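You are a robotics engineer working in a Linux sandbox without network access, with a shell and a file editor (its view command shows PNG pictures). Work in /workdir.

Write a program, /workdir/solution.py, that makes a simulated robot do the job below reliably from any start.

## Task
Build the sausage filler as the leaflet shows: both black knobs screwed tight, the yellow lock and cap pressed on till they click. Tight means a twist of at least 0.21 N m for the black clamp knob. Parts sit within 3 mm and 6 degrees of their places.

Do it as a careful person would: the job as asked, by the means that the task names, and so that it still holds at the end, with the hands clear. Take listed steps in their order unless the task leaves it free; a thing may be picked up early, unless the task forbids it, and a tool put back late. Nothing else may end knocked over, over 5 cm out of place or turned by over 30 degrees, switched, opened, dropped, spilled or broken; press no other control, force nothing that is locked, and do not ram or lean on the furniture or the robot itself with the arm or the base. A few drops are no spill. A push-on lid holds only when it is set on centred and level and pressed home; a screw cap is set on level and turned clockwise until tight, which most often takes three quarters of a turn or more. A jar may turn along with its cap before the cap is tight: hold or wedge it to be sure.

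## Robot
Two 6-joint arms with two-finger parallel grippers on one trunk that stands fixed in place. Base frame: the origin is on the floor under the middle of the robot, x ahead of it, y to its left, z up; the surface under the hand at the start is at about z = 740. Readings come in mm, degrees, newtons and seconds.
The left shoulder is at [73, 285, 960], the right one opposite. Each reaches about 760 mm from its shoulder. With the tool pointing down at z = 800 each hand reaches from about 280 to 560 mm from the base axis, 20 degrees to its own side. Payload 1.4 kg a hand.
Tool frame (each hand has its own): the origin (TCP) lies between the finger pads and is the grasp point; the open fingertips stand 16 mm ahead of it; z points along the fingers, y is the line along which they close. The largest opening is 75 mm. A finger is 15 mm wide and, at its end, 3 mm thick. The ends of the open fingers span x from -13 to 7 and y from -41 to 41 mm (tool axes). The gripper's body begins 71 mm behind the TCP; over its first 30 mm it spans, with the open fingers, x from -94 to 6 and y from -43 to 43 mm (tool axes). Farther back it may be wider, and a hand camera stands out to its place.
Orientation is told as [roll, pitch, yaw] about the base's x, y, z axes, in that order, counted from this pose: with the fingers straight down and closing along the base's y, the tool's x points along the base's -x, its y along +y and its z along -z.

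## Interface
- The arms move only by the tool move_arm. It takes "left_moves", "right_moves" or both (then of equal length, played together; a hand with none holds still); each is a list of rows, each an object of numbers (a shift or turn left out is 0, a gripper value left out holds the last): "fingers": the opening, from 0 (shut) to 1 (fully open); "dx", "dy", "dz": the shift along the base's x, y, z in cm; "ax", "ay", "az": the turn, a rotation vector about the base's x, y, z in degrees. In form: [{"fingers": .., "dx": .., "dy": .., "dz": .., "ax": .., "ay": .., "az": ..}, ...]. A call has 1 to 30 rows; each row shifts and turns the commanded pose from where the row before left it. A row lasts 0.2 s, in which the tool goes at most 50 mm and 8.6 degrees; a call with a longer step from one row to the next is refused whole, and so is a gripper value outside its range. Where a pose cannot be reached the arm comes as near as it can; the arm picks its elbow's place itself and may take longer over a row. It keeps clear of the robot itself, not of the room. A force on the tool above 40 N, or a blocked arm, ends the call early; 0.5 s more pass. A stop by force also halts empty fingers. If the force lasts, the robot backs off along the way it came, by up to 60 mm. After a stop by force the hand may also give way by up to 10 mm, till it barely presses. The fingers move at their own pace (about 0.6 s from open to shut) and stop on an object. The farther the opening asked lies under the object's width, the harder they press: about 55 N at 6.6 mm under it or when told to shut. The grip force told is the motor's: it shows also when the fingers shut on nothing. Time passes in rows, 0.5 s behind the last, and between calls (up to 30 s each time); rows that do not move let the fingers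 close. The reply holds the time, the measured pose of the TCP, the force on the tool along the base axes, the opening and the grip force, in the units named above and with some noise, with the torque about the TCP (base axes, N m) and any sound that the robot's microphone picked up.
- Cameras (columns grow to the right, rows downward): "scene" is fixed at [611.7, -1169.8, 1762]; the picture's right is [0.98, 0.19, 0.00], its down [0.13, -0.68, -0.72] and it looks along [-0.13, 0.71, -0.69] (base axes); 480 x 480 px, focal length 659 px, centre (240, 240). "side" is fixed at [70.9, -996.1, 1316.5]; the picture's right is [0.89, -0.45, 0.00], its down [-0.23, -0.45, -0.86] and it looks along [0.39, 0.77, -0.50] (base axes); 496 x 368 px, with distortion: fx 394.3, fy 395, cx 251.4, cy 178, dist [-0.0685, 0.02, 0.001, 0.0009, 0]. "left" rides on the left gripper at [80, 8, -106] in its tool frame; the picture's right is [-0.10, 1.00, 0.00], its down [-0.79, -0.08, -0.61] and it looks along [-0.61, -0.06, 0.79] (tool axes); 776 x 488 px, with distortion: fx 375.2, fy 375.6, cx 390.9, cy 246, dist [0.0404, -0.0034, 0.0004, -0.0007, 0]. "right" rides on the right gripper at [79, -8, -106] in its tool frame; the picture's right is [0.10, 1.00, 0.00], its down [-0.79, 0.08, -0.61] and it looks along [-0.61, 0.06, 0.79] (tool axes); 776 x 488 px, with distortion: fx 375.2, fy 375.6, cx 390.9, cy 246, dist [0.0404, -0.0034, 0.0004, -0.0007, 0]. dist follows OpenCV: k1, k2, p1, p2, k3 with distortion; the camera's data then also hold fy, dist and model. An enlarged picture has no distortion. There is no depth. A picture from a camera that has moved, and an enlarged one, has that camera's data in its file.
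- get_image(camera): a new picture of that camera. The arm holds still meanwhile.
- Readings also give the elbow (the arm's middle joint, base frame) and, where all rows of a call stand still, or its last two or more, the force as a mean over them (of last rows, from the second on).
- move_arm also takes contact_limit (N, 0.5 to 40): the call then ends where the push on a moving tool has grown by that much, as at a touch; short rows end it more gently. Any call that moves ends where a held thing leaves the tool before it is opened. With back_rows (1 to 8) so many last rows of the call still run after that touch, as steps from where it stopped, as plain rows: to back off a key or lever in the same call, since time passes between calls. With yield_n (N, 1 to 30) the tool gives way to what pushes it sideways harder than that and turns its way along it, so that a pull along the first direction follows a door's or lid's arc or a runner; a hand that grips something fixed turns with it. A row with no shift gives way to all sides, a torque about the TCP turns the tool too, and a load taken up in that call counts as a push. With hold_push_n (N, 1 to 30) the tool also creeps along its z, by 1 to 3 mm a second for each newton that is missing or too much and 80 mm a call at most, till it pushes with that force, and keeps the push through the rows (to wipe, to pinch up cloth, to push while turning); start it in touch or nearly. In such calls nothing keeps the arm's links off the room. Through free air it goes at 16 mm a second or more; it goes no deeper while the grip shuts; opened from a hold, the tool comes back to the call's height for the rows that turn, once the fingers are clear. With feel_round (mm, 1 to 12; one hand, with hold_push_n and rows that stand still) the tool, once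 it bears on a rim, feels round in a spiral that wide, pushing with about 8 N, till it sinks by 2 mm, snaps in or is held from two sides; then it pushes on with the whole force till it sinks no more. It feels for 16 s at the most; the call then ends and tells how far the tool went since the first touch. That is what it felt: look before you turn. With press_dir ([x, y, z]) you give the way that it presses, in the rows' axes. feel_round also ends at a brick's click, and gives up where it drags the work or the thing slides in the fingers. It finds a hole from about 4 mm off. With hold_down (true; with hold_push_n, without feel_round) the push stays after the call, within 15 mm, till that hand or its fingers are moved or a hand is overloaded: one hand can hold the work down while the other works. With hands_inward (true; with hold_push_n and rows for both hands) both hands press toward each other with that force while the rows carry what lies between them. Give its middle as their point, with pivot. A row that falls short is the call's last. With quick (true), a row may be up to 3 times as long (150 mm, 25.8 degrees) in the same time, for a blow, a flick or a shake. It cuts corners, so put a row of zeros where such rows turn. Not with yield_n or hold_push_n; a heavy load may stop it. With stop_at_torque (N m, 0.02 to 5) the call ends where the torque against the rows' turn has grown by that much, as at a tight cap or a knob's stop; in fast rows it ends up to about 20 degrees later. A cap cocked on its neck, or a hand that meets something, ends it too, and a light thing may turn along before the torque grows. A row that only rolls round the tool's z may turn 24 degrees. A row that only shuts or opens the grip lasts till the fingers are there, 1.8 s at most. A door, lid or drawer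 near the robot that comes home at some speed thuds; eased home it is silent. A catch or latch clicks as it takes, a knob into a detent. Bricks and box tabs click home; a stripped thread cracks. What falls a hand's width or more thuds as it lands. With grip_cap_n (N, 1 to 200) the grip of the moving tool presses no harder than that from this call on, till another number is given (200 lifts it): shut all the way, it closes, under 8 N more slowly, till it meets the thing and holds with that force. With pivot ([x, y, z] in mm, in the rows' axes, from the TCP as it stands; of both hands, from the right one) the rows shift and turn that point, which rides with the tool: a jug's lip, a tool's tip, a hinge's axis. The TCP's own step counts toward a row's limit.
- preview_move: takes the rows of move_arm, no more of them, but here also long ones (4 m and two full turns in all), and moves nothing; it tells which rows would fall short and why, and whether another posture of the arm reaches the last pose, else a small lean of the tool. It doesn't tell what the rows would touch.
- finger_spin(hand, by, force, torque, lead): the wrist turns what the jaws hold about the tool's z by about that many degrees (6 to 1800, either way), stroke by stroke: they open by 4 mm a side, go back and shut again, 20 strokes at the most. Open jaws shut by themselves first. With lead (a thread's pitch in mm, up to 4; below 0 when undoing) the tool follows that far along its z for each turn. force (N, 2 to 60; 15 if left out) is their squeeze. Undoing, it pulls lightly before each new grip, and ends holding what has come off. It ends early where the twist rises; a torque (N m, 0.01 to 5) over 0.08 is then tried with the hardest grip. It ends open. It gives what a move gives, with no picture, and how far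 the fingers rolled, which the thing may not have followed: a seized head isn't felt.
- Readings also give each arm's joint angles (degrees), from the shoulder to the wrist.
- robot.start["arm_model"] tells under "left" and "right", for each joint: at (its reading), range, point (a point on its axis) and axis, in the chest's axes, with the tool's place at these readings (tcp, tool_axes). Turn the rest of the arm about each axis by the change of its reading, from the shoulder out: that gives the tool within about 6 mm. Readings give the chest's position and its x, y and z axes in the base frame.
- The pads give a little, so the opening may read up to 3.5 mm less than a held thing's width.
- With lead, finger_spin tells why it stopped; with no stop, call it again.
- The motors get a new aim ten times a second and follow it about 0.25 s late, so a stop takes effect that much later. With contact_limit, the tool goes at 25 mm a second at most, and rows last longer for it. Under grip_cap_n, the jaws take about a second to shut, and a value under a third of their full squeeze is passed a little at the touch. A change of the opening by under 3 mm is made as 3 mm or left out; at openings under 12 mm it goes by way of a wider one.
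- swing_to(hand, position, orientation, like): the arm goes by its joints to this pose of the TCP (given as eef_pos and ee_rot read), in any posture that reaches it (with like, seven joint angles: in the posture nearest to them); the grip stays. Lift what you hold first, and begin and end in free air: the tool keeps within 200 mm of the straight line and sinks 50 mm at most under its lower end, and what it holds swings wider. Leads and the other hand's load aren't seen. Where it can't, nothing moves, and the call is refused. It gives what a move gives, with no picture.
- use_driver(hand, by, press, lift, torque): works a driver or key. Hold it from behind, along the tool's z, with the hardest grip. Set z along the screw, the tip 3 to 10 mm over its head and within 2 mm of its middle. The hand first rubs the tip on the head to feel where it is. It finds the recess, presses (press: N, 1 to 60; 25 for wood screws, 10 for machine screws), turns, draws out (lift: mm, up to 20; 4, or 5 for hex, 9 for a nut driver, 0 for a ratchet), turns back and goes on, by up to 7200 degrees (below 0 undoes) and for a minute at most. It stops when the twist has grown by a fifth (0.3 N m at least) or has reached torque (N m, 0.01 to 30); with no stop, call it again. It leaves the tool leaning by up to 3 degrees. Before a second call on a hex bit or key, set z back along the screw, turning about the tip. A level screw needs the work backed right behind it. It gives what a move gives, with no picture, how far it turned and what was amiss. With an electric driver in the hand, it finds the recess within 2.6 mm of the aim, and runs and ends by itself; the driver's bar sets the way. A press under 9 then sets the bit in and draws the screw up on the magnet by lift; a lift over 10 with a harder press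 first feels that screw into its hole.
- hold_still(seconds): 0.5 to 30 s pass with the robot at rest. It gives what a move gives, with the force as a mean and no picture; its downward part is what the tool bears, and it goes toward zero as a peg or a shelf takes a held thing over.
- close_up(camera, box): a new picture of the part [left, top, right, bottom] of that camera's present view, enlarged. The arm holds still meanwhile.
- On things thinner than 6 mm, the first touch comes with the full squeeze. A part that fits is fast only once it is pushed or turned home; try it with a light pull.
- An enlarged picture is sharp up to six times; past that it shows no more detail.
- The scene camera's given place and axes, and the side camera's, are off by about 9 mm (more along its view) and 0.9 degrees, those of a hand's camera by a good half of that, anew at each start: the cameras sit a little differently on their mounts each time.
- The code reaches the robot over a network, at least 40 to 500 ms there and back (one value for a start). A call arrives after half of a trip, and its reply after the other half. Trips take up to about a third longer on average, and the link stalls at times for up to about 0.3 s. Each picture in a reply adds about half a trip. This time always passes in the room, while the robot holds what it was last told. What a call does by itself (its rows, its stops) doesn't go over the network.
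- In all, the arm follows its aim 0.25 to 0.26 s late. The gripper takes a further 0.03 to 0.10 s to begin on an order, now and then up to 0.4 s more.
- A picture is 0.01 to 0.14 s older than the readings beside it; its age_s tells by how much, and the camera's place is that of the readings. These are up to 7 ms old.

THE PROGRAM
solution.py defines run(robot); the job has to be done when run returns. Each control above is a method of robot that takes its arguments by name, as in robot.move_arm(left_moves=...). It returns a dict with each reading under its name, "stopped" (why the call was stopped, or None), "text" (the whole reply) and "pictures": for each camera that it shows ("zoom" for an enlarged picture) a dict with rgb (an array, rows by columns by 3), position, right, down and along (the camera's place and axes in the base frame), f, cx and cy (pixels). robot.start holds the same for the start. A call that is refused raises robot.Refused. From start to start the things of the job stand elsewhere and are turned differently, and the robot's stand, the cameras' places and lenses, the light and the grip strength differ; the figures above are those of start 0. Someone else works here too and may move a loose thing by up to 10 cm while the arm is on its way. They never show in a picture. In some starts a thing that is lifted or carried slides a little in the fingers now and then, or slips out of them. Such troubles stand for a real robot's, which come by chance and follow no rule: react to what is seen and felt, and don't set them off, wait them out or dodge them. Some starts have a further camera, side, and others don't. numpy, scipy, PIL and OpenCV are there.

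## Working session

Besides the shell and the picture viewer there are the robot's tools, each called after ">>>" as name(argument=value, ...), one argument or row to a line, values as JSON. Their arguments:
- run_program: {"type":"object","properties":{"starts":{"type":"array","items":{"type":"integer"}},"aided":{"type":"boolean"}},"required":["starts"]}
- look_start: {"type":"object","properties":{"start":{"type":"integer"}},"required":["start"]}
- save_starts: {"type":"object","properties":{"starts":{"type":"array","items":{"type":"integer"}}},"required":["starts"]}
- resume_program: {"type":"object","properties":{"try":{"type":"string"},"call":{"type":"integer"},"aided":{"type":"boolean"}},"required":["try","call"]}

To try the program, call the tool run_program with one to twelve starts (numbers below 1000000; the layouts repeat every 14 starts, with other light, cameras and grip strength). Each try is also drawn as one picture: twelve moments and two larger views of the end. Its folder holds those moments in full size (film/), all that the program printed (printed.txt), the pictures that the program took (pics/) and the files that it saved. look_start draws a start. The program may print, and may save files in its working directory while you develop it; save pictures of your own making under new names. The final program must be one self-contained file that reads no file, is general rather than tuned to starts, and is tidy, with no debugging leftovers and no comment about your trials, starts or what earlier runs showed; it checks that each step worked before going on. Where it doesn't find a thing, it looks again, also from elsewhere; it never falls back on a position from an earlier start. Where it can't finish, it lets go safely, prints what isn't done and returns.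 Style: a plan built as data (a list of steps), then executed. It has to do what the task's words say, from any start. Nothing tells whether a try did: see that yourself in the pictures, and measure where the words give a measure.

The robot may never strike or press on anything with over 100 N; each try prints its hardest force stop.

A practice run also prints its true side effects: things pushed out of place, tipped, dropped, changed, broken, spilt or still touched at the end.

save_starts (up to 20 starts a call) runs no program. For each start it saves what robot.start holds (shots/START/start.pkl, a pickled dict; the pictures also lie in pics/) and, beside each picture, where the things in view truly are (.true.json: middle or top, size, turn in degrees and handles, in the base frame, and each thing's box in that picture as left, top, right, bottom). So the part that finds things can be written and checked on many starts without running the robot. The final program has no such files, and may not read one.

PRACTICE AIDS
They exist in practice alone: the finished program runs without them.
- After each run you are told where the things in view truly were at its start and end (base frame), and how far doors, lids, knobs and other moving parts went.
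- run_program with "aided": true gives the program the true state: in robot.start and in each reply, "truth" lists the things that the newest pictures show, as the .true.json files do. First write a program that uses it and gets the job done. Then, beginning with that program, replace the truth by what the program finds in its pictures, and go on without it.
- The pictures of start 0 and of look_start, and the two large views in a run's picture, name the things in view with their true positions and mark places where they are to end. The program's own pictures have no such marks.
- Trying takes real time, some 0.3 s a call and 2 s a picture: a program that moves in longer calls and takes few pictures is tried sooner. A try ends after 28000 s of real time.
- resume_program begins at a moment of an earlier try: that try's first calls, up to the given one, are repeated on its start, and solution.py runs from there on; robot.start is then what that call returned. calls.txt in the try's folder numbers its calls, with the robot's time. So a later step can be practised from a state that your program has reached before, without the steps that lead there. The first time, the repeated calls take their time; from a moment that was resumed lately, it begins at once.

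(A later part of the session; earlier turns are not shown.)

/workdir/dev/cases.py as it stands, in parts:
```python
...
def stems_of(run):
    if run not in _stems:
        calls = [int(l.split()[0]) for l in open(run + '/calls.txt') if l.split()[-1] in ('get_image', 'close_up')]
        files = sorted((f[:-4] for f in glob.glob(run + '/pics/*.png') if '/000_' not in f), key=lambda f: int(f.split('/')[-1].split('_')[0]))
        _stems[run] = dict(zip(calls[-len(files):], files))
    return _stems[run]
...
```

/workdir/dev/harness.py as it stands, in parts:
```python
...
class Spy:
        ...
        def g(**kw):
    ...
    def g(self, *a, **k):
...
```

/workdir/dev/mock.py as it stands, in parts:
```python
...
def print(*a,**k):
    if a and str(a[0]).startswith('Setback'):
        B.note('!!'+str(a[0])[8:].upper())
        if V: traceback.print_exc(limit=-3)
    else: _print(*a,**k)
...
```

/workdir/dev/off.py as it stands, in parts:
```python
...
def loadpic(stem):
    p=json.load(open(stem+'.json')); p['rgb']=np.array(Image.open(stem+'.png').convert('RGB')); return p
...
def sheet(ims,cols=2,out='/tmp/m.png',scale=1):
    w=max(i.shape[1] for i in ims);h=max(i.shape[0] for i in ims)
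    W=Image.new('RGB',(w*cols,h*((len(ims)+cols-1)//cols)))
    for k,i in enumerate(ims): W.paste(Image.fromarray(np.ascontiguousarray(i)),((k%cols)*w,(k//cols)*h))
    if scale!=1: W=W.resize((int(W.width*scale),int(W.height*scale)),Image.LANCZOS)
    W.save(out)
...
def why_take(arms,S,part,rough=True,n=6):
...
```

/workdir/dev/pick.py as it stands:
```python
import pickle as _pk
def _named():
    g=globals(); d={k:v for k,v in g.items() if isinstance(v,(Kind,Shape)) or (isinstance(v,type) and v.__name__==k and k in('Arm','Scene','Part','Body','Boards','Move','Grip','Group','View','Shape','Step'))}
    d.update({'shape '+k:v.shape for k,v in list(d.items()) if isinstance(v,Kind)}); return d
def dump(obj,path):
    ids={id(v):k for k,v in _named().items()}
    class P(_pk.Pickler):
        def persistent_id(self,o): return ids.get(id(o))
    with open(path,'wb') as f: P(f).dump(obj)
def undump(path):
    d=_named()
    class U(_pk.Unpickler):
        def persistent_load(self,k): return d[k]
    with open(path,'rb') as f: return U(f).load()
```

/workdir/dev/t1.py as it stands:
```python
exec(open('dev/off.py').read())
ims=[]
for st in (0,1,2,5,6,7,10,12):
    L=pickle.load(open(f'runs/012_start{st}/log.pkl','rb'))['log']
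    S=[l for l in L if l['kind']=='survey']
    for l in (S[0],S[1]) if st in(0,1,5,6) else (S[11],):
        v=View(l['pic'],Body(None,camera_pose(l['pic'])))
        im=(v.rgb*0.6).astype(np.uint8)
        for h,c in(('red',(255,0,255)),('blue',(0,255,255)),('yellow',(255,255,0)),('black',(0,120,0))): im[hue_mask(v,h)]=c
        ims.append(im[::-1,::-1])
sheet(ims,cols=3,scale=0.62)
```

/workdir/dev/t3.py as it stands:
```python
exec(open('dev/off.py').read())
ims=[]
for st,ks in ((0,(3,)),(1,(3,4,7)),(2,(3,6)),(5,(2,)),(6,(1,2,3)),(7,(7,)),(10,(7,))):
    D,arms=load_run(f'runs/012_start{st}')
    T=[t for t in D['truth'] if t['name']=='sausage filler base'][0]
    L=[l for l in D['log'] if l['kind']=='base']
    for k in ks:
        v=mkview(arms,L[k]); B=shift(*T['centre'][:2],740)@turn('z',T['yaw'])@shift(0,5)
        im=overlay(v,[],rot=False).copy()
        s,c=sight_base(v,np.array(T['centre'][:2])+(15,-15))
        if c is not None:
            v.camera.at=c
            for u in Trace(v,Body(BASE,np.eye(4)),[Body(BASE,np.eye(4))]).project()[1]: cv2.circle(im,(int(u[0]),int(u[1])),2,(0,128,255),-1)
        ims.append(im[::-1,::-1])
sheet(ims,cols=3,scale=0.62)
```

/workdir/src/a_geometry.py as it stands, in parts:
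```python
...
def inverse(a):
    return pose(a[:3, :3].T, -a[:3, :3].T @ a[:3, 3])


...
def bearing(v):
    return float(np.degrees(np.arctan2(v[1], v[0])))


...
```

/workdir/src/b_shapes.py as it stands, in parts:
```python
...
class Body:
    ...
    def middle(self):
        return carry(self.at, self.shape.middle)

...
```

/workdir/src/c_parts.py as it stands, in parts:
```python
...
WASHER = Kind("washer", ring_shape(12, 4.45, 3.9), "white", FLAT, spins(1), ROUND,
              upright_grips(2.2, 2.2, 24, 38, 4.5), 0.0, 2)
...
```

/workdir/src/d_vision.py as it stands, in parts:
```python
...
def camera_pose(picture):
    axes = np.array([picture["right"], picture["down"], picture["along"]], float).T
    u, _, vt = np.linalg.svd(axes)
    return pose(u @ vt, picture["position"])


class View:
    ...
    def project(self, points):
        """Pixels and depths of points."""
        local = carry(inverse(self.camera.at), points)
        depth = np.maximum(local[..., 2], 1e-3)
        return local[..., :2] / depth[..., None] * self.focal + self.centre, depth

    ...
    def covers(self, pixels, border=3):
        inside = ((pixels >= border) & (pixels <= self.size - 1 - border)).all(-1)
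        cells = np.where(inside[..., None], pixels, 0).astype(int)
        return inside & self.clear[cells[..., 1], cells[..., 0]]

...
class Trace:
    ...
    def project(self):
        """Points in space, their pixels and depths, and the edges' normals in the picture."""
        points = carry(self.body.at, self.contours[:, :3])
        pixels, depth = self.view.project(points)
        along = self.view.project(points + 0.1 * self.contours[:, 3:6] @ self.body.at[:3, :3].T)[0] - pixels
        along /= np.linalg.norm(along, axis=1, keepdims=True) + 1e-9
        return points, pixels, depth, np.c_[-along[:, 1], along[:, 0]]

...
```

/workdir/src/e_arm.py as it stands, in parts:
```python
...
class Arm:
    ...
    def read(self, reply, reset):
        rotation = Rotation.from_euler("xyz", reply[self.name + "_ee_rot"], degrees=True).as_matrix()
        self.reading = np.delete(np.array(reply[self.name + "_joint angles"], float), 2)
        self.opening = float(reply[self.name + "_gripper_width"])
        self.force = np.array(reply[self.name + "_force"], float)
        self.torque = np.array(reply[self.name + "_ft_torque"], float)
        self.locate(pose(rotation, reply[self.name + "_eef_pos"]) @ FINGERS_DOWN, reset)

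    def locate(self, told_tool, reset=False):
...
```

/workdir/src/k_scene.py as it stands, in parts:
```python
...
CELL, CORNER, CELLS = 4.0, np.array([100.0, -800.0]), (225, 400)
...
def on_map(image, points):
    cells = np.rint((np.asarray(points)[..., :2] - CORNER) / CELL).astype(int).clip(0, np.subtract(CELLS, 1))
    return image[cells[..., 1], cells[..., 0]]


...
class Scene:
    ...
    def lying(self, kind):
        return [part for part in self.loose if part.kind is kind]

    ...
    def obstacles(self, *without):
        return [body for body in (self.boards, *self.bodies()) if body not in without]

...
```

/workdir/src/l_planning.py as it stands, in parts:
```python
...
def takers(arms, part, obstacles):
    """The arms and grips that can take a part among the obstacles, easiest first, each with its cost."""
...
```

```bash
cd /workdir; ls runs | grep 048; ls runs/048_start61 | head -50; grep -n '!!!!\|####' runs/048_start61/log.txt | cut -c1-160 | head -40; sed -n 1,40p runs/048_start61/log.txt | cut -c1-200
```

```text
048_start57
048_start58
048_start59
048_start60
048_start61
048_start62
048_start63
048_start65
048_start66
048_start67
048_start68
048_start69
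calls.txt
cases
film
film.png
lag.txt
log.txt
ov
pics
printed.txt
replies.txt
solution.py
state_130.pkl
state_1464.pkl
state_173.pkl
state_338.pkl
state_350.pkl
state_393.pkl
state_435.pkl
state_485.pkl
state_56.pkl
state_582.pkl
3:  56  145.4 #### checkpoint before step 1 cpu 44
81: 130  366.4 #### checkpoint before step 2 cpu 66
84: 130  366.4 #### checkpoint before step 3 cpu 66
136: 173  463.3 #### checkpoint before step 4 cpu 74
238: 338  863.9 #### checkpoint before step 5 cpu 147
253: 350  899.6 #### checkpoint before step 6 cpu 148
297: 393  983.0 #### checkpoint before step 7 cpu 159
342: 435 1068.8 #### checkpoint before step 8 cpu 172
398: 485 1172.4 #### checkpoint before step 9 cpu 184
505: 582 1372.9 #### checkpoint before step 10 cpu 212
568: 699 1661.0  !!!! Setback: the washer is not to be seen. uncover < fetch < bring < fit_part < do
640: 852 2055.3  !!!! Setback: the washer is not to be seen. uncover < fetch < bring < fit_part < do
712:1004 2443.9  !!!! Setback: the washer is not to be seen. uncover < fetch < bring < fit_part < do
784:1160 2831.4  !!!! Setback: the washer is not to be seen. uncover < fetch < bring < fit_part < do
857:1314 3221.3  !!!! Setback: the washer is not to be seen. uncover < fetch < bring < fit_part < do
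926:1464 3608.5  !!!! Setback: the washer is not to be seen. uncover < fetch < bring < fit_part < do
927:1464 3608.5 #### FAILED fit part (washer)
928:1464 3608.5 #### checkpoint before step 10 cpu 725
   0    0.0 do survey None
   0    0.0  survey survey None
  56  145.4 #### checkpoint before step 1 cpu 44
  56  145.4 do place_base None
  56  145.4  place_base place_base None
  56  145.4   park barrel .
  56  145.4    take barrel Move(left tilt 18->18 cost 1.7)
  59  181.8      ! swing_to {'hand': 'left', 'position': [458.69350626250286, 334.4662306831117, 884.8583139859908], 'orientation': [-1.15980343495119, -18.33839855444675, -1.4359506949295258], 'like'
  59  181.8     drive left [-6.2 23.3 98.2 41.3 88.  -5.8] -> True q [-6. 23. 98. 41. 88. -6.] F [-6.  0.  0.]
  60  181.8     sight left barrel 16 -> True sup 0.96/130 err [1.5 2.  0.1] on base est [ -58.6 -187.9   55.1] true [ -56.6 -188.8   55. ] tilt 0.0/0 yaw -0.5/-108.0
  61  185.2     glide left [451.  340.5 864.2] -> True miss [-0.4 -0.8 -0.4 -0.1  0.1 -0. ] F [0. 1. 2.]
  62  185.2     sight left barrel 5 -> True sup 0.93/136 err [ 1.6  2.8 -0. ] on base est [ -59.2 -188.4   55. ] true [ -56.6 -188.8   55. ] tilt 0.1/0 yaw -0.7/-108.0
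  62  185.2     grasp left barrel . 40.00
  62  185.2      settle left [450.9 341.3 864.1] [0. 0. 0.] 2.00 2 -> None miss [-0.1  0.3 -0.8 -0.   0.  -0.2] F [0. 1. 2.]
  63  188.5      glide left [450.9 341.3 848.1] 6 -> True miss [ 2.5  0.7  0.8  0.1 -0.6 -0.1] F [-2.  1.  2.]
  64  190.2      settle left [450.9 341.3 848.1] [0. 0. 0.] 2.20 3 -> None miss [ 0.4 -0.3  0.9 -0.3 -0.1 -0.1] F [ 0. -0.  3.]
  67  194.8      sight_held left 6 -> True sup 0.91/120 open 3.6 err [0.9 2.4 0.9] tilt 1.1
  67  194.8    =take -> True opening 3.6
  67  194.8    lay_down Move(left tilt 18->18 cost 1.7) [ -4.2 -43.5 108.1]
  69  200.7      ! swing_to {'hand': 'left', 'position': [421.4850474391816, 546.5038137054677, 894.6017650732989], 'orientation': [0.5071756792159047, -19.304092021578644, 12.006610993956746], 'like'
  69  200.7     drive left [-34.5  31.2  86.3  46.2  84.1 -19.3] -> True q [-34.  31.  86.  46.  84. -19.] F [-6. -5. -4.]
  71  206.1      glide left [416.5 541.3 849.4] free=False -> True miss [ 0.1  0.5  0.4  0.1 -0.1  0. ] F [-0.  0.  5.]
  73  211.2     let_go left . 40.00 -> None 
  74  211.2     sight left barrel 16 -> True sup 0.89/135 err [-1.1  4.   2.1] on base est [-165.  -364.1   57.1] true [-161.6 -363.    55. ] tilt 0.0/0 yaw 12.7/-93.0
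  74  211.2   pull left . Draw(rod=np.float64(-1.0), poses=array([[[ -0.7,   0.7,   0.
  77  219.6     ! swing_to {'hand': 'left', 'position': [543.5650765882754, 265.6196585472318, 810.6976420152284], 'orientation': [-0.8861576618392082, -63.28153354460219, -20.89017472193717], 'like':
  77  219.6    drive left [ -2.8  34.  127.5 -43.1  70.  -10.1] -> True q [ -3.  34. 127. -43.  70. -10.] F [2. 1. 3.]
  78  223.3    glide left [600.1 255.6 822.4] 8 -> True miss [-1.3 -0.9  0.1 -0.2  0.2 -0.1] F [-7.  1.  2.]
  80  227.8     MOVED sausage filler base [538.0, 209.0, 841.0] [540.0, 229.0, 841.0]
  80  227.8    glide left [596.9 285.6 822.4] 7 free=False force=[-0.8  8.   0. ] -> True miss [ 1.7 -8.9  0.9  0.5  0.9  0.8] F [  6. -13.  -6.]
  81  230.5    glide left [593.8 315.6 822.4] 7 free=False force=[-0.6  5.7  0. ] -> True miss [ 2.2 14.4  0.7  0.5  0.8  4.3] F [  7. -13.  -7.]
  82  234.0     MOVED sausage filler base [540.0, 236.0, 841.0] [540.0, 277.0, 841.0]
  82  234.0    glide left [590.7 345.6 822.4] 7 free=False force=[-1.   9.2  0. ] -> True miss [ 6.3 -5.3  1.2  0.1 -0.1  2.7] F [ -0. -16.  -5.]
  83  237.2     MOVED sausage filler base [540.0, 277.0, 841.0] [547.0, 298.0, 842.0]
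  83  237.2    glide left [587.5 375.6 822.4] 7 free=False force=[-0.8  7.7  0. ] -> True miss [ 5.  -0.8  1.4 -0.1  0.2  3.3] F [ -8. -16.   5.]
  84  239.1    glide left [582.5 376.4 820.9] free=False -> True miss [-0.4  8.   0.3  0.4 -0.1  1.2] F [-11.  -2.   6.]
  86  245.5    glide left [529.3 376.6 820.9] 8 -> True miss [ 1.2 -1.1  0.6 -0.2  0.1 -0.3] F [ 6.  0. -4.]
  89  254.1      ! swing_to {'hand': 'left', 'position': [368.94500238420324, 278.09181142209434, 1007.0266580087678], 'orientation': [-3.914509324636518, -28.132870036997886, 11.066823804959432], 'li
  89  254.1     drive left [  3.2  -6.6 108.6  51.2  93.4  13.9] -> True q [  4.  -7. 109.  51.  93.  14.] F [-1.  1. -4.]
  90  254.1    overlook left -> None base err [ 2.4  2.4  0.   0.   0.  -0.1]
```

```bash
cd /workdir; cat /tmp/t1.py; cat /tmp/t3.py; cat dev/off.py; cat dev/traces.py | cut -c1-260
```

```text
exec(open('/workdir/dev/cases.py').read())
_fp = find_parts; OUT = []
def find_parts(shots, stances, marks, others, depth):
    r = _fp(shots, stances, marks, others, depth)
    if depth == 4: OUT.append([(round(float(m), 2), p.middle.round().tolist(), round(bearing(p.at[:, 2]))) for m, p in r[:2]])
    return r
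def one(f):
    b, args, T = load_case(f); shots = []; OUT.clear()
    for k, p in enumerate(b.rig.pics[:14]):
        arm = b.arms[k % 2]; arm.aim = arm.reading; arm.push = 0 * arm.aim; arm.locate(camera_pose(p) @ inverse(arm.told_mount), True); shots.append((arm, arm.sensed, p))
    t0 = time.process_time(); b.scene.take_in(shots)
    return '%s %s %s cpu %.0f' % (tag(f), [k.name for k in KINDS if b.scene.lacks(k)], OUT, time.process_time() - t0)
for r in pmap(one, case_files('look_round', '047_start[45][20]') + case_files('look_round', '046_start52')[:3]): print(r)
exec(open('/workdir/dev/cases.py').read())
ims = []
for run in sys.argv[1:]:
    f = sorted(glob.glob('runs/%s/state_*.pkl' % run), key=lambda f: int(f.split('_')[-1][:-4]))[0]
    D = undump(f); arms, S = D['arms'], D['rest']['scene']
    st = stems_of('/workdir/runs/' + run); pics = [loadpic(s) for c, s in list(st.items())[6:20]]; shots = []
    for k, p in enumerate(pics):
        arm = arms[k % 2]; arm.aim = arm.reading; arm.push = 0 * arm.aim; arm.locate(camera_pose(p) @ inverse(arm.told_mount), True); shots.append((arm, arm.sensed, p))
    tot, seen = np.zeros((*CELLS[::-1], 3)), np.zeros(CELLS[::-1])
    for v in map(view_of, shots):
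        w = (v.project(GROUND)[1] > 50) * (300 / np.linalg.norm(GROUND - v.eye, axis=2)) ** 6 * from_above(v, v.clear.astype(np.float32), TABLE, CORNER, CELLS, CELL)
        tot += w[..., None] * from_above(v, np.exp(v.tone) - 25, TABLE, CORNER, CELLS, CELL); seen += w
    im = np.clip(tot / (seen[..., None] + 1e-9), 0, 255).astype(np.uint8)
    bare, wood = floor_maps(shots); top = table_top(bare)
    for m, c in ((top, (0, 255, 0)),):
        cv2.drawContours(im, cv2.findContours(m.astype(np.uint8), cv2.RETR_LIST, cv2.CHAIN_APPROX_NONE)[0], -1, c, 1)
    for y in (-600, 600): im[int((y + 800) / 4), ::3] = 255, 0, 255
    im[::3, int((660 - 100) / 4)] = 255, 0, 255
    im = np.ascontiguousarray(im.transpose(1, 0, 2)[::-1, ::-1]); cv2.putText(im, run[-7:], (3, 14), 0, .5, (255, 0, 0)); ims.append(im)
sheet(ims, 3, scale=1.25)
# offline helpers
import glob, json, pickle, os, sys, time
for f in sorted(glob.glob('/workdir/src/[a-y]_*.py')): exec(compile(open(f).read(),f,'exec'))
np.set_printoptions(precision=2, suppress=True, linewidth=170)
from PIL import Image
def loadpic(stem):
    p=json.load(open(stem+'.json')); p['rgb']=np.array(Image.open(stem+'.png').convert('RGB')); return p
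def overlay(view,bodies,others=(),scale=1,rot=True,gain=1.0,box=None):
    im=cv2.resize(np.clip((np.exp(view.tone)-25)*float(gain),0,255).astype(np.uint8),None,fx=scale,fy=scale,interpolation=cv2.INTER_CUBIC)
    for b in bodies:
        t=Trace(view,b,(*bodies,*others))
        if len(t.contours)==0: continue
        for u,v in (t.project()[1]+0.5)*scale-0.5: cv2.circle(im,(int(u*16),int(v*16)),16,(0,255,0),-1,cv2.LINE_AA,4)
    if box is not None: im=im[int(box[1]*scale):int(box[3]*scale),int(box[0]*scale):int(box[2]*scale)]
    return im[::-1,::-1] if rot else im
def sheet(ims,cols=2,out='/tmp/m.png',scale=1):
    w=max(i.shape[1] for i in ims);h=max(i.shape[0] for i in ims)
    W=Image.new('RGB',(w*cols,h*((len(ims)+cols-1)//cols)))
    for k,i in enumerate(ims): W.paste(Image.fromarray(np.ascontiguousarray(i)),((k%cols)*w,(k//cols)*h))
    if scale!=1: W=W.resize((int(W.width*scale),int(W.height*scale)),Image.LANCZOS)
    W.save(out)
def dimfit(make,d,keys,pairs,free,reaches=(2,1,0.6,0.4),others=()):
    """pairs: list of (view, body); all bodies get shape make(d); free: bodies with slack"""
    from scipy.optimize import least_squares
    for reach in reaches:
        sh=make(d); tr=[]
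        for v,b in pairs:
            b.shape=sh; t=Trace(v,b,(b,*others)); t.eye=carry(inverse(b.at),v.eye); allc=sh.contours(t.eye)
            t.mask=v.sees(carry(b.at,allc[:,:3]),(b,*others))
            if t.mask.sum()<4: continue
            t.search(reach); _,miss,_,w=t.misfit(0.5*reach); _,px,_,n=t.project()
            t.n=n; t.e=px+n*(miss*t.scale)[:,None]; t.w=np.sqrt(w); tr.append(t)
        a0=[b.at for b in free]; x0=np.array([d[k] for k in keys],float); nf=6*len(free)
        sl=np.concatenate([b.slack for b in free])
        def res(x):
            for i,b in enumerate(free): b.at=nudged(a0[i],x[6*i:6*i+6])
            dd=dict(d); dd.update(zip(keys,x[nf:])); s=make(dd); r=[0.3*x[:nf]/sl,0.05*(x[nf:]-x0)]
            for t in tr:
                c=s.contours(t.eye)
                if len(c)!=len(t.mask): r.append(np.zeros(len(t.w))); continue
                c=c[t.mask]
                r.append(t.w*((t.view.project(carry(t.body.at,c[:,:3]))[0]-t.e)*t.n).sum(1))
            return np.concatenate(r)
        s=least_squares(res,np.r_[np.zeros(nf),x0],loss='soft_l1',f_scale=0.7,diff_step=None,max_nfev=8); r=res(s.x)
        d.update(zip(keys,s.x[nf:].tolist()))
    for v,b in pairs: b.shape=make(d)
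    print({k:round(d[k],2) for k in keys},'rms px %.2f'%np.sqrt(np.mean(r**2)))

def load_run(path):
    D=pickle.load(open(path+'/log.pkl','rb')); arms={}
    for l in D['log']:
        if l['h'] not in arms:
            a=arms[l['h']]=Arm.__new__(Arm); a.name=l['h']; a.side=1 if l['h']=='left' else -1; a.offsets=np.zeros(6); a.root=np.eye(4); a.mount=a.seen_mount=l['mount']; a.opening=l['opening']; a.held=None
    return D,arms
def mkview(arms,l):
    a=arms[l['h']]; a.sensed=l['sensed']; a.opening=l['opening']; return a.view(l['pic'])

def load_cal(st):
    D,arms=load_run(f'runs/012_start{st}'); c,B=pickle.load(open('dev/cal012.pkl','rb'))[st]
    for h,a in arms.items(): a.offsets,a.mount,a.root=c[h]
    return D,arms,B

def load_survey(st):
    import glob as g
    D=pickle.load(open(g.glob(f'/workdir/runs/01[67]_start{st}/survey.pkl')[0],'rb')); arms={}
    for v in D['arms']:
        a=Arm.__new__(Arm); vars(a).update(v); a.push=np.zeros(6); arms[a.name]=a
    return arms,[(arms[h],q,p) for h,q,p in D['shots']],D['base']
LAYOUTS=pickle.load(open('/workdir/dev/layouts.pkl','rb'))
def nameof(t):
    if hasattr(t,'kind'): return t.kind.name
    for k,v in globals().items():
        if v is getattr(t,'shape',0): return k
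    return type(t).__name__
def why(arm,joints,opening,obstacles,load=None):
    own = hand_skin(opening) if load is None else np.vstack([hand_skin(opening), load])
    L=link_points(arm,joints); P=np.vstack([carry(arm.tools(joints),own),L]); rest=np.r_[np.zeros(len(own)-len(HAND_MARGINS)),np.full(len(L),LINK_RADIUS+5)]
    R=[(t.gaps(P)-np.r_[HAND_MARGINS,rest],nameof(t)) for t in (Body(STAND,np.eye(4)),*obstacles)]+[(P[:,2]-TABLE-np.r_[TABLE_MARGINS,rest],'table')]
    g,n=min(R,key=lambda r:r[0].min()); k=g.argmin()
    return '%s %.1f at %s'%(n,g[k],own[k].round() if k<len(own) else 'link%d'%(k-len(own)))
import collections
def why_take(arms,S,part,rough=True,n=6):
    C=collections.Counter()
    for arm in arms:
        grips=[g for g in part.kind.grips if rough or not g.rough]; src=part.at@part.kind.symmetry
        H=hold_costs(arm,[g.approach for g in grips],src,HOVER)
        for g,h in zip(grips,H):
            for k in np.flatnonzero(np.isfinite(h)):
                T=src[k]@g.approach
                if has_room(arm,T,g.opening,HOVER,S.obstacles()): C[arm.name,'ok' if can_take(arm,g,part,src[k],S.obstacles()) else 'swing','rough'*g.rough]+=1
                else:
                    J=arm.solve(np.array([shift(z=z)@T for z in spaced(0,HOVER,14)])); j=clearance(arm,J,g.opening,S.obstacles()).argmin()
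                    C[arm.name,why(arm,J[j],g.opening,S.obstacles()).rsplit(' at',1)[0].rsplit(' ',1)[0]]+=1
    return C.most_common(12)
def why_seat(arms,S,part,seat,rise):
    C=collections.Counter()
    for arm in arms:
        grips=[g for g in part.kind.grips if not g.rough]; src=seat@part.kind.symmetry
        H=hold_costs(arm,[g.tool for g in grips],src,rise); ob=S.obstacles(part)
        for g,h in zip(grips,H):
            for k in np.flatnonzero(np.isfinite(h)):
                T=src[k]@g.tool
                if has_room(arm,T,freed(g),rise,ob): C[arm.name,'ok',round(180-lean(T))]+=1
                else:
                    J=arm.solve(np.array([shift(z=z)@T for z in spaced(0,rise,14)])); j=clearance(arm,J,freed(g),ob).argmin()
                    C[arm.name,why(arm,J[j],freed(g),ob).rsplit(' at',1)[0].rsplit(' ',1)[0]]+=1
    return C.most_common(12)
def scatter(x,y,cols,title='',size=(420,330)):
    W,H=size; im=np.full((H,W,3),255,np.uint8); x=np.asarray(x,float); y=np.asarray(y,float)
    def ticks(v):
        lo,hi=v.min(),v.max(); hi=max(hi,lo+1e-3); s=10**np.floor(np.log10((hi-lo)/4)); s*=[k for k in (1,2,5,10) if (hi-lo)/(s*k)<=8][0]
        return np.floor(lo/s)*s,np.ceil(hi/s)*s,s
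    x0,x1,xs=ticks(x); y0,y1,ys=ticks(y); X=lambda v:int(40+(v-x0)/(x1-x0)*(W-50)); Y=lambda v:int(H-22-(v-y0)/(y1-y0)*(H-40))
    for v in np.arange(x0,x1+xs/2,xs): cv2.line(im,(X(v),Y(y0)),(X(v),Y(y1)),(220,220,220)); cv2.putText(im,'%g'%round(v,3),(X(v)-10,H-6),0,.38,(0,0,0))
    for v in np.arange(y0,y1+ys/2,ys): cv2.line(im,(X(x0),Y(v)),(X(x1),Y(v)),(220,220,220)); cv2.putText(im,'%g'%round(v,3),(2,Y(v)+4),0,.38,(0,0,0))
    C=[(220,0,0),(255,160,0),(0,0,220),(0,190,220),(0,150,0),(150,0,150),(0,0,0),(130,130,130),(120,70,0),(255,0,255)]
    for a,b,c in zip(x,y,cols): cv2.circle(im,(X(a),Y(b)),2,C[int(c)%10],-1)
    cv2.putText(im,title,(45,13),0,.45,(0,0,0)); return im
for n in ('do','survey','fetch','park','lay_down','insert','fit_part','press','tighten','place_base','back_out'): trace(n)
trace('drive', lambda s, arm, *a: state(arm), True)
trace('glide', moved, True)
trace('settle', moved, True)
trace('take', lambda s, part, move: 'opening %.1f' % move.arm.opening)
trace('sight', lambda s, arm, part, *a: shown('sight') + ' ' + tell(s, part), True)
trace('sight_held', lambda s, arm, *a: shown('held') + ' open %.1f ' % arm.opening + tell(s, arm.held).split(' on base')[0] + ' tilt %.1f' % lean(arm.held.at), True)
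def shown4(tag):
    views, bodies, others, r = LAST['fit']
    ims = [cv2.resize(drawn_on(v, bodies, others), (776, 488)) for v in views]; ims += [ims[0] * 0] * (4 - len(ims))
    cv2.imwrite('ov/%04d_%s.jpg' % (SPY[0].n, tag), np.vstack([np.hstack(ims[:2]), np.hstack(ims[2:])]))
    return 'sup ' + ' '.join('%.2f/%d' % x for x in r)
trace('compare', lambda s, arm, part, *a: shown4('cmp') + ' ' + rel(s, part), True)
trace('let_go', None, True)
trace('engage', lambda s, arm, seat, *a: 'offset %s' % s.offset(arm.held, seat))
trace('lower', lambda s, arm, seat, *a: 'offset %s' % s.offset(arm.held, seat))
trace('sight_work', lambda s, arm, *a: shown('work') + ' ' + base_err(s), True)
trace('wring', lambda s, arm, *a: 'Tz %.2f' % arm.torque[2], True)
trace('pull', lambda s, *a: base_err(s))
trace('overlook', lambda s, *a: base_err(s), True)
def scene_report(s, *a):
    S = s.scene
    return base_err(s) + ' at %s yaw %.0f lacks %s' % (S.base.at[:2, 3], bearing(S.base.at[:, 0]), [k.name for k in KINDS if S.lacks(k)])
trace('look_round', scene_report)
trace('watch', lambda s, *a: brief(s.watcher), True)
_follow = Rig.follow
def follow(self, paths, pace=35.0, *a, **k):
    r = _follow(self, paths, pace, *a, **k)
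    for arm, p in paths.items():
        if pace == 2 and len(p) == 2: log('dip', 'miss', between(arm.tool, arm.tools(p[-1])), 'dq', (arm.joints - p[0]).round(2).tolist(), 'F', arm.force.round())
    return r
Rig.follow = follow
trace('sidle', lambda s, arm, seat, *a: 'offset %s' % s.offset(arm.held, seat))
trace('stir', lambda s, arm, seat: 'offset %s F %s' % (s.offset(arm.held, seat), arm.force.round()), True)
trace('nudge'); trace('square_up')
trace('sight_square', lambda s, arm, part: shown('square') + ' yaw %.1f true %s' % (bearing(part.at[:, 0]) % 90, true_of('piston')['yaw'] % 90), True)
def hue_report(s, arm, part, *a):
    out = []
    for v in LAST['fit'][0]:
        mask = hue_mask(v, part.kind.hue); skin = part.skin[:300]; others = [*arm.hand(), *s.scene.bodies()]
        px = v.project(skin[v.sees(skin, others)])[0].astype(int)
        out.append('%.2f/%d' % (mask[px[:, 1], px[:, 0]].mean() if len(px) else 0, len(px)))
    return 'hue ' + ' '.join(out)
trace('inspect', hue_report, True)
for n in ('clear_bench', 'left_at_work', 'bring', 'uncover', 'grasp'): trace(n)

# ---- cases for offline work
OLDLOG = globals().get('OLDLOG')
def nums(s): return np.array(re.findall(r'-?\d+\.?\d*', s), float)
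def truth_of(self, name, part):
    if OLDLOG is None:
        b = true_base(); t = part is not None and true_of(NAMES[part.kind.name], part.middle)
        return dict(base=b if b is not None and len(b) else None, abs=np.array(t['centre']) if t else None, tilt=t.get('tilt') if t else None, yaw=t['yaw'] if t else None)
    l = [l for l in OLDLOG.get(SPY[0].n, []) if re.match(r'\s*\d+\s+[\d.]+\s+=?%s ' % name, l) and ('->' in l or 'base err' in l)]
    out = dict(base=None, abs=None, tilt=None, yaw=None)
    if not l: return out
    l = l[-1]; m = re.search(r'base (?:err )?\[([^\]]*)\]', l)
    if m and name != 'sight':
        e = nums(m[1]); e = e[[0, 1, 2, 5]] if len(e) == 6 else e; at = self.scene.base.at
        out['base'] = shift(*(at[:3, 3] - e[:3])) @ turn('z', bearing(at[:, 0]) - e[3])
    m = re.search(r'tilt [\d.]+/(\d+) yaw -?[\d.]+/(-?[\d.]+)', l)
    if m: out['tilt'], out['yaw'] = float(m[1]), float(m[2]) + (bearing(out['base'][:, 0]) if name == 'compare' else 0)
    m = re.search(r'true \[([^\]]*)\]', l)
    if name == 'compare' and m: out['abs'] = carry(out['base'], nums(m[1]))
    m = re.search(r' err \[([^\]]*)\]', l)
    if name in ('sight', 'sight_held') and m: out['abs'] = part.middle - nums(m[1])
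    return out
def record(name):
    f = getattr(Builder, name)
    def g(self, *a, **k):
        if self.scene is None or LAST.get('recording'): return f(self, *a, **k)
        os.makedirs('cases', exist_ok=True); n = SPY[0].n; S = copy.copy(self.scene)
        if name != 'look_round': S.room = S.boards = None
        args = [len(x) if isinstance(x, list) else x for x in a]
        stem = 'cases/%04d_%s' % (n, name)
        dump((self.arms, S, self.watcher, args), stem + '.pkl'); LAST['recording'] = True
        try: r = f(self, *a, **k)
        finally: LAST['recording'] = False
        part = a[1] if name in ('sight', 'compare') else a[0].held if name == 'sight_held' else None
        try: pickle.dump(dict(truth_of(self, name, part), last=SPY[0].n, result=r), open(stem + '.true', 'wb'))
        except Exception as e: log('RECORD', repr(e))
        return r
    setattr(Builder, name, g)
for n in ('sight', 'sight_held', 'compare', 'sight_work', 'overlook', 'look_round'): record(n)
```

```bash
cd /workdir; export OMP_NUM_THREADS=1 OPENBLAS_NUM_THREADS=1; cat > /tmp/w1.py <<'EOF'
exec(open('/workdir/dev/cases.py').read())
run = sys.argv[1]; pts = eval(sys.argv[2])
f = sorted(glob.glob('runs/%s/state_*.pkl' % run), key=lambda f: int(f.split('_')[-1][:-4]))[0]
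D = undump(f); arms, S = D['arms'], D['rest']['scene']
print([(p.kind.name, p.middle.round().tolist()) for p in S.parts])
st = stems_of('/workdir/runs/' + run); pics = [loadpic(s) for c, s in list(st.items())[6:20]]; shots = []
for k, p in enumerate(pics):
    arm = arms[k % 2]; arm.aim = arm.reading; arm.push = 0 * arm.aim; arm.locate(camera_pose(p) @ inverse(arm.told_mount), True); shots.append((arm, arm.sensed, p))
ims = []
for pt in pts:
    row = []
    for k, v in enumerate(map(view_of, shots)):
        px, d = v.project(np.array(pt, float))
        if v.covers(px[None])[0]: row.append((d, k, px, v))
    for d, k, px, v in sorted(row, key=lambda r: r[0])[:4]:
        h = int(60 * 375 / d); im = np.clip(np.exp(v.tone) - 25, 0, 255).astype(np.uint8)
        c = cv2.getRectSubPix(im, (2 * h, 2 * h), tuple(map(float, px))); c = cv2.resize(c, (300, 300), interpolation=cv2.INTER_CUBIC)[::-1, ::-1].copy()
        cv2.putText(c, '%d d%.0f' % (k, d), (3, 14), 0, .5, (255, 0, 0)); ims.append(c)
    ims += [np.zeros((300, 300, 3), np.uint8)] * (-len(ims) % 4)
sheet(ims, 4)
EOF
rm -f /tmp/m.png; python3 /tmp/w1.py 048_start61 '[(654,-292,751),(464,-83,742)]'; python3 - <<'EOF'
import re
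t=open('/workdir/runs/048_start61/printed.txt').read()
print(t[:1500])
EOF
```

```text
[('barrel', [455.0, 385.0, 795.0]), ('red bridge', [605.0, -36.0, 761.0]), ('yellow cap', [706.0, 69.0, 748.0]), ('black knob', [230.0, 72.0, 750.0]), ('blue ring', [244.0, 312.0, 756.0]), ('black knob', [474.0, 88.0, 750.0]), ('piston', [276.0, 470.0, 829.0]), ('nozzle', [397.0, 20.0, 753.0])]
699 the washer is not to be seen.
852 the washer is not to be seen.
1004 the washer is not to be seen.
1160 the washer is not to be seen.
1314 the washer is not to be seen.
1464 the washer is not to be seen.
FAILED fit part (washer)
calls 1464 clock 3608 cpu 725
```

View /tmp/m.png

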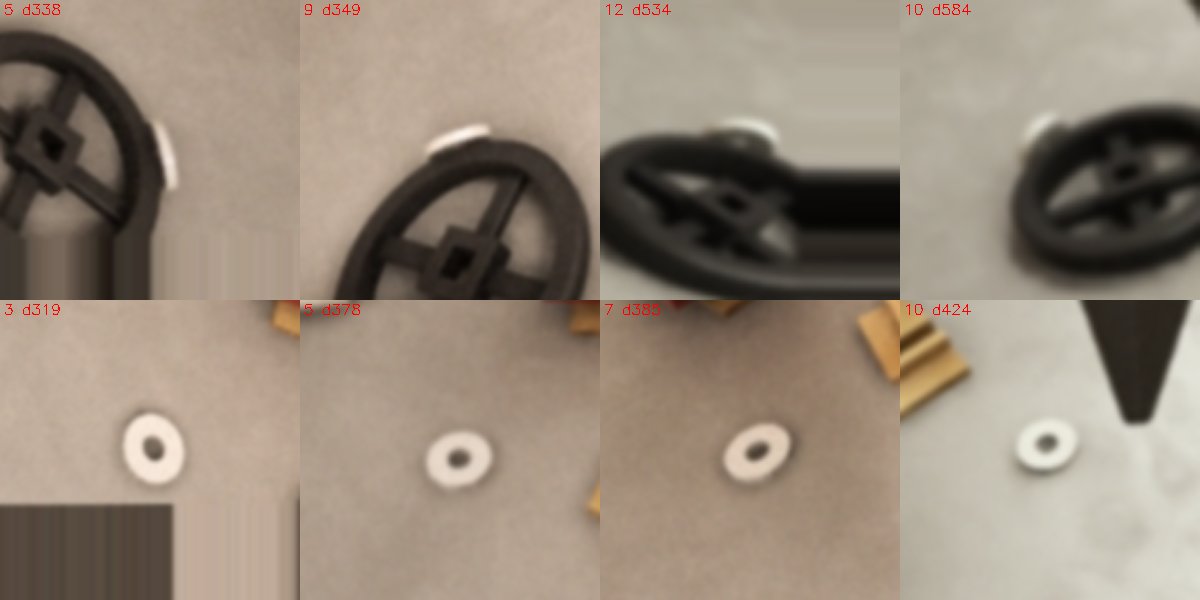

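```bash
cd /workdir; export OMP_NUM_THREADS=1 OPENBLAS_NUM_THREADS=1; rm -f /tmp/m.png; python3 /tmp/t3.py 048_start61 048_start62 048_start58 048_start63 048_start69 048_start59; grep -n 'look_round' runs/048_start61/log.txt | grep = | cut -c1-220 | head -5; python3 - <<'EOF'
import json,glob
for f in glob.glob('/workdir/runs/048_start61/pics/000*')[:10]: print(f)
EOF
head -c 1500 runs/048_start61/calls.txt | head -20
```

```text
148: 201  528.6      =look_round -> None base err [-1.2  2.4  0.   0.   0.   0.7] at [430.  261.2] yaw -40 lacks ['hand wheel', 'yellow lock', 'washer']
176: 248  637.5      =look_round -> None base err [-0.4  0.7  0.   0.   0.   0.8] at [430.9 259.5] yaw -40 lacks ['hand wheel', 'yellow lock', 'washer']
201: 299  777.0      =look_round -> None base err [-1.7  0.2  0.   0.   0.   0.4] at [429.6 258.9] yaw -41 lacks ['hand wheel', 'washer']
517: 609 1433.5      =look_round -> None base err [ 0.1 -3.3  0.   0.   0.   0.9] at [431.4 255.5] yaw -40 lacks ['hand wheel', 'washer']
542: 653 1545.7      =look_round -> None base err [-5.7  1.8  0.   0.   0.   1.1] at [425.6 260.6] yaw -40 lacks ['hand wheel', 'washer']
/workdir/runs/048_start61/pics/000_scene.png
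/workdir/runs/048_start61/pics/000_left.json
/workdir/runs/048_start61/pics/000_left.png
/workdir/runs/048_start61/pics/000_scene.json
/workdir/runs/048_start61/pics/000_right.png
/workdir/runs/048_start61/pics/000_side.json
/workdir/runs/048_start61/pics/000_right.json
/workdir/runs/048_start61/pics/000_side.png
1 2.6 s move_arm
2 3.0 s get_image
3 3.6 s get_image
4 6.4 s move_arm
5 6.8 s get_image
6 7.4 s get_image
7 10.8 s move_arm
8 11.2 s get_image
9 11.8 s get_image
10 13.9 s move_arm
11 15.6 s move_arm
12 17.4 s move_arm
13 17.8 s get_image
14 18.4 s get_image
15 24.0 s move_arm
16 24.4 s get_image
17 25.0 s get_image
18 28.3 s move_arm
19 28.8 s get_image
20 29.4 s get_image
```

View /tmp/m.png

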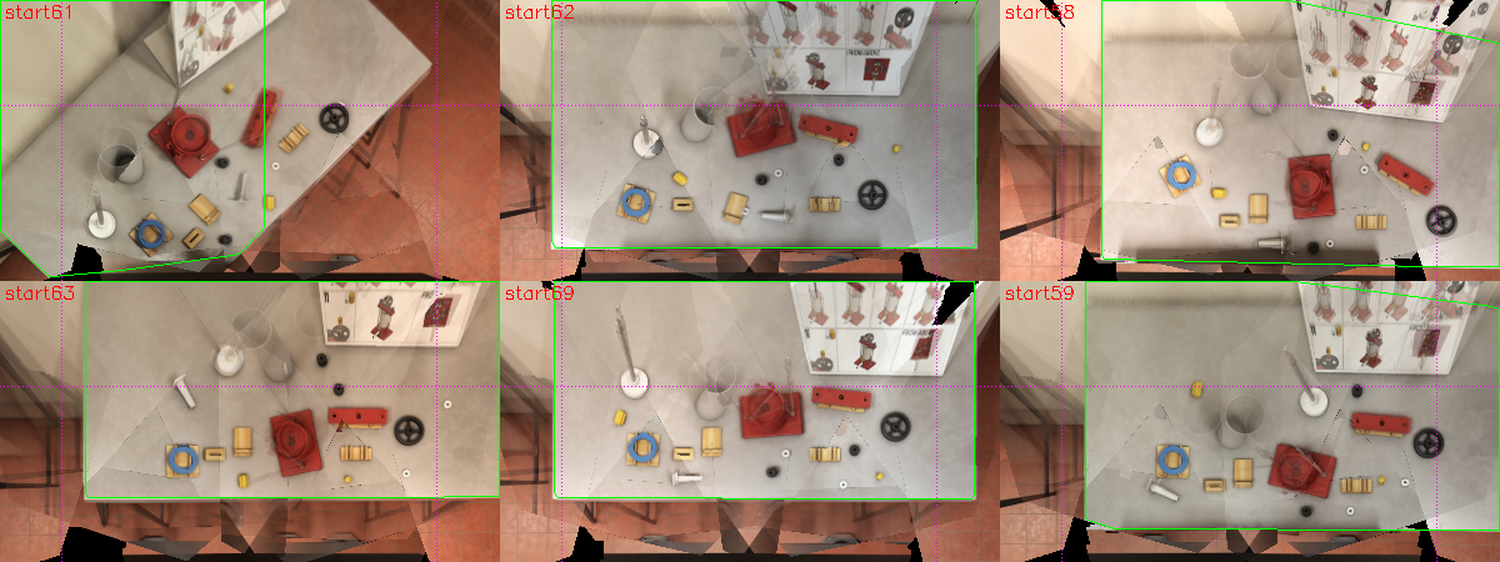

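```bash
cd /workdir; export OMP_NUM_THREADS=1 OPENBLAS_NUM_THREADS=1; rm -f /tmp/m.png; python3 /tmp/w1.py 048_start62 '[(320,13,746)]'; grep -n '!!!!\|####' runs/048_start62/log.txt | cut -c1-160 | head -40; awk '$1>=599 && $1<=700' runs/048_start62/log.txt | grep -v swing_to | cut -c1-200 | head -40
```

```text
[('yellow cap', [516.0, -468.0, 748.0]), ('blue ring', [345.0, 362.0, 756.0]), ('barrel', [590.0, 173.0, 795.0]), ('yellow lock', [423.0, 224.0, 746.0]), ('black knob', [419.0, -43.0, 750.0]), ('hand wheel', [369.0, -391.0, 747.0]), ('red bridge', [574.0, -253.0, 761.0]), ('black knob', [480.0, -286.0, 750.0]), ('nozzle', [304.0, -79.0, 753.0]), ('washer', [444.0, -96.0, 742.0]), ('washer', [322.0, 14.0, 742.0])]
3:  55  109.1 #### checkpoint before step 1 cpu 37
83: 125  287.6 #### checkpoint before step 2 cpu 58
86: 125  287.6 #### checkpoint before step 3 cpu 59
137: 165  368.3 #### checkpoint before step 4 cpu 66
167: 190  416.5  !!!! Setback: the left hand was stopped on its way. drive < travel < take < fetch < bring < fit_part < do
243: 290  579.9 #### checkpoint before step 5 cpu 89
259: 303  612.4 #### checkpoint before step 6 cpu 90
332: 370  734.5 #### checkpoint before step 7 cpu 112
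377: 413  804.6 #### checkpoint before step 8 cpu 128
436: 473  910.4 #### checkpoint before step 9 cpu 143
538: 562 1055.3 #### checkpoint before step 10 cpu 175
584: 599 1115.9 #### checkpoint before step 11 cpu 183
592: 599 1115.9  !!!! Setback: the washer cannot be moved. park < fetch < bring < fit_part < do
606: 631 1176.3  !!!! Setback: the washer cannot be moved. park < fetch < bring < fit_part < do
618: 659 1233.3  !!!! Setback: the washer cannot be moved. park < fetch < bring < fit_part < do
628: 685 1284.8  !!!! Setback: the washer cannot be moved. park < fetch < bring < fit_part < do
640: 713 1341.6  !!!! Setback: the washer cannot be moved. park < fetch < bring < fit_part < do
650: 739 1395.1  !!!! Setback: the washer cannot be moved. park < fetch < bring < fit_part < do
651: 739 1395.1 #### FAILED fit part (washer)
652: 739 1395.1 #### checkpoint before step 11 cpu 264
 599 1115.9    compare right washer [ 72.1  -0.  182.9] -> True sup 0.79/977 0.92/326 true [ 72.9  -0.7 181. ] relerr [-0.8  0.3  0.5] base [ 5.4 -3.1 -0.7 -0.2] tilt 0.5/0 yaw 0.0/-53
 599 1115.9   inspect right washer . -> True hue 0.85/34 0.82/34 0.76/34 0.88/34
 599 1115.9 #### checkpoint before step 11 cpu 183
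 599 1115.9 do fit_part washer
 599 1115.9  fit_part fit_part washer
 599 1115.9   left_at_work fit_part washer
 599 1115.9   bring fit_part washer
 599 1115.9    fetch fit_part washer
 599 1115.9     uncover Kind(name='washer', shape=<<run_path>.Shape object at 0x7f86
 599 1115.9     park washer step=fit_part washer
 599 1115.9  !!!! Setback: the washer cannot be moved. park < fetch < bring < fit_part < do
 599 1115.9  back_out
 606 1136.9   drive left [-40.   -5.1  97.4  81.7  90.5 -25. ] -> True q [-40.  -5.  98.  82.  90. -25.] F [4. 2. 2.]
 608 1142.5   drive right [-40.   -5.1  97.4  81.7  90.5 -25. ] -> True q [-40.  -6.  98.  82.  90. -25.] F [ 4. -1.  2.]
 608 1142.5  look_round
 631 1176.3  =look_round -> None base err [ 3.1 -2.9  0.   0.   0.  -0.2] at [ 430.4 -108.2] yaw 20 lacks []
 631 1176.3  fit_part fit_part washer
 631 1176.3   left_at_work fit_part washer
 631 1176.3   bring fit_part washer
 631 1176.3    fetch fit_part washer
 631 1176.3     uncover Kind(name='washer', shape=<<run_path>.Shape object at 0x7f86
 631 1176.3     park washer step=fit_part washer
 631 1176.3  !!!! Setback: the washer cannot be moved. park < fetch < bring < fit_part < do
 631 1176.3  back_out
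 637 1200.5   drive right [-40.   -5.1  97.4  81.7  90.5 -25. ] -> True q [-40.  -5.  98.  82.  90. -25.] F [ 4. -3.  4.]
 637 1200.5  look_round
 659 1233.3  =look_round -> None base err [ 2.8  4.2  0.   0.   0.  -0.2] at [ 430.1 -101.1] yaw 20 lacks []
 659 1233.3  fit_part fit_part washer
 659 1233.3   left_at_work fit_part washer
 659 1233.3   bring fit_part washer
 659 1233.3    fetch fit_part washer
 659 1233.3     uncover Kind(name='washer', shape=<<run_path>.Shape object at 0x7f86
 659 1233.3     park washer step=fit_part washer
 659 1233.3  !!!! Setback: the washer cannot be moved. park < fetch < bring < fit_part < do
 659 1233.3  back_out
 663 1252.0  look_round
 685 1284.8  =look_round -> None base err [ 2.  -0.8  0.   0.   0.   0.1] at [ 429.2 -106.1] yaw 20 lacks []
 685 1284.8  fit_part fit_part washer
 685 1284.8   left_at_work fit_part washer
 685 1284.8   bring fit_part washer
```

View /tmp/m.png

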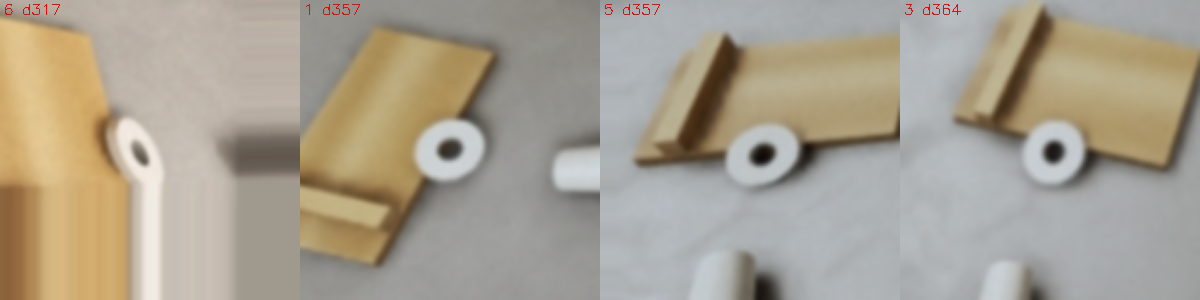

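```bash
cd /workdir; export OMP_NUM_THREADS=1 OPENBLAS_NUM_THREADS=1; cat > /tmp/w2.py <<'EOF'
exec(open('/workdir/dev/cases.py').read())
D = undump('runs/048_start62/state_599.pkl'); arms, S = D['arms'], D['rest']['scene']
print(S.base.at[:3,3], bearing(S.base.at[:,0]), [(p.kind.name, p.middle.round().tolist()) for p in S.loose])
w = S.lying(WASHER)[0]
print(w.at, on_map(S.wood, w.skin).mean())
print(why_take(arms, S, w))
print([(a.name,g.rough) for a,g,c in takers(arms, w, S.obstacles())][:5])
print([(a.name,g.rough) for a,g,c in takers(arms, w, S.obstacles()[1:])][:5])
c = np.rint((w.middle[:2]-CORNER)/CELL).astype(int)
for r in S.wood[c[1]-10:c[1]+20, c[0]-16:c[0]+16]: print(''.join('#' if x else '.' for x in r))
EOF
python3 /tmp/w2.py; grep -h "nylon washer" runs/048_start62/printed.txt | head -3; ls runs/048_start62/ 
```

```text
[ 432.7 -108.4  739.3] 19.829071227695234 [('yellow cap', [516.0, -468.0, 748.0]), ('black knob', [354.0, -525.0, 750.0]), ('hand wheel', [369.0, -391.0, 747.0]), ('black knob', [480.0, -286.0, 750.0]), ('washer', [322.0, 14.0, 742.0])]
[[  1.   -0.    0.  322. ]
 [  0.    1.    0.   13.9]
 [  0.    0.    1.  740. ]
 [  0.    0.    0.    1. ]] 0.125
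[(('right', 'Boards'), 142), (('left', 'Boards'), 128), (('left', 'red bridge'), 32), (('left', 'barrel'), 29), (('right', 'barrel'), 23), (('right', 'BASE'), 14), (('right', 'red bridge'), 7), (('right', 'piston'), 3), (('right', 'STAND'), 3), (('left', 'STAND'), 2)]
[]
[('left', False), ('right', False), ('left', False), ('left', False), ('right', False)]
................................
................................
................................
................................
................................
................................
................................
................................
........................###.....
......................#######...
....................#########...
....................#########...
...........###.....##########...
.........#######.#############..
.......#######################..
.......#######################..
.......########################.
.......########################.
.......########################.
.......########################.
.......########################.
........#######################.
........#######################.
........######################..
.........####################...
.........##################.....
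.........###############........
...........##########...........
...............###..............
................................
calls.txt
cases
film
film.png
lag.txt
log.txt
ov
pics
printed.txt
replies.txt
solution.py
state_125.pkl
state_165.pkl
state_290.pkl
state_303.pkl
state_370.pkl
state_413.pkl
state_473.pkl
state_55.pkl
state_562.pkl
state_599.pkl
state_739.pkl
```

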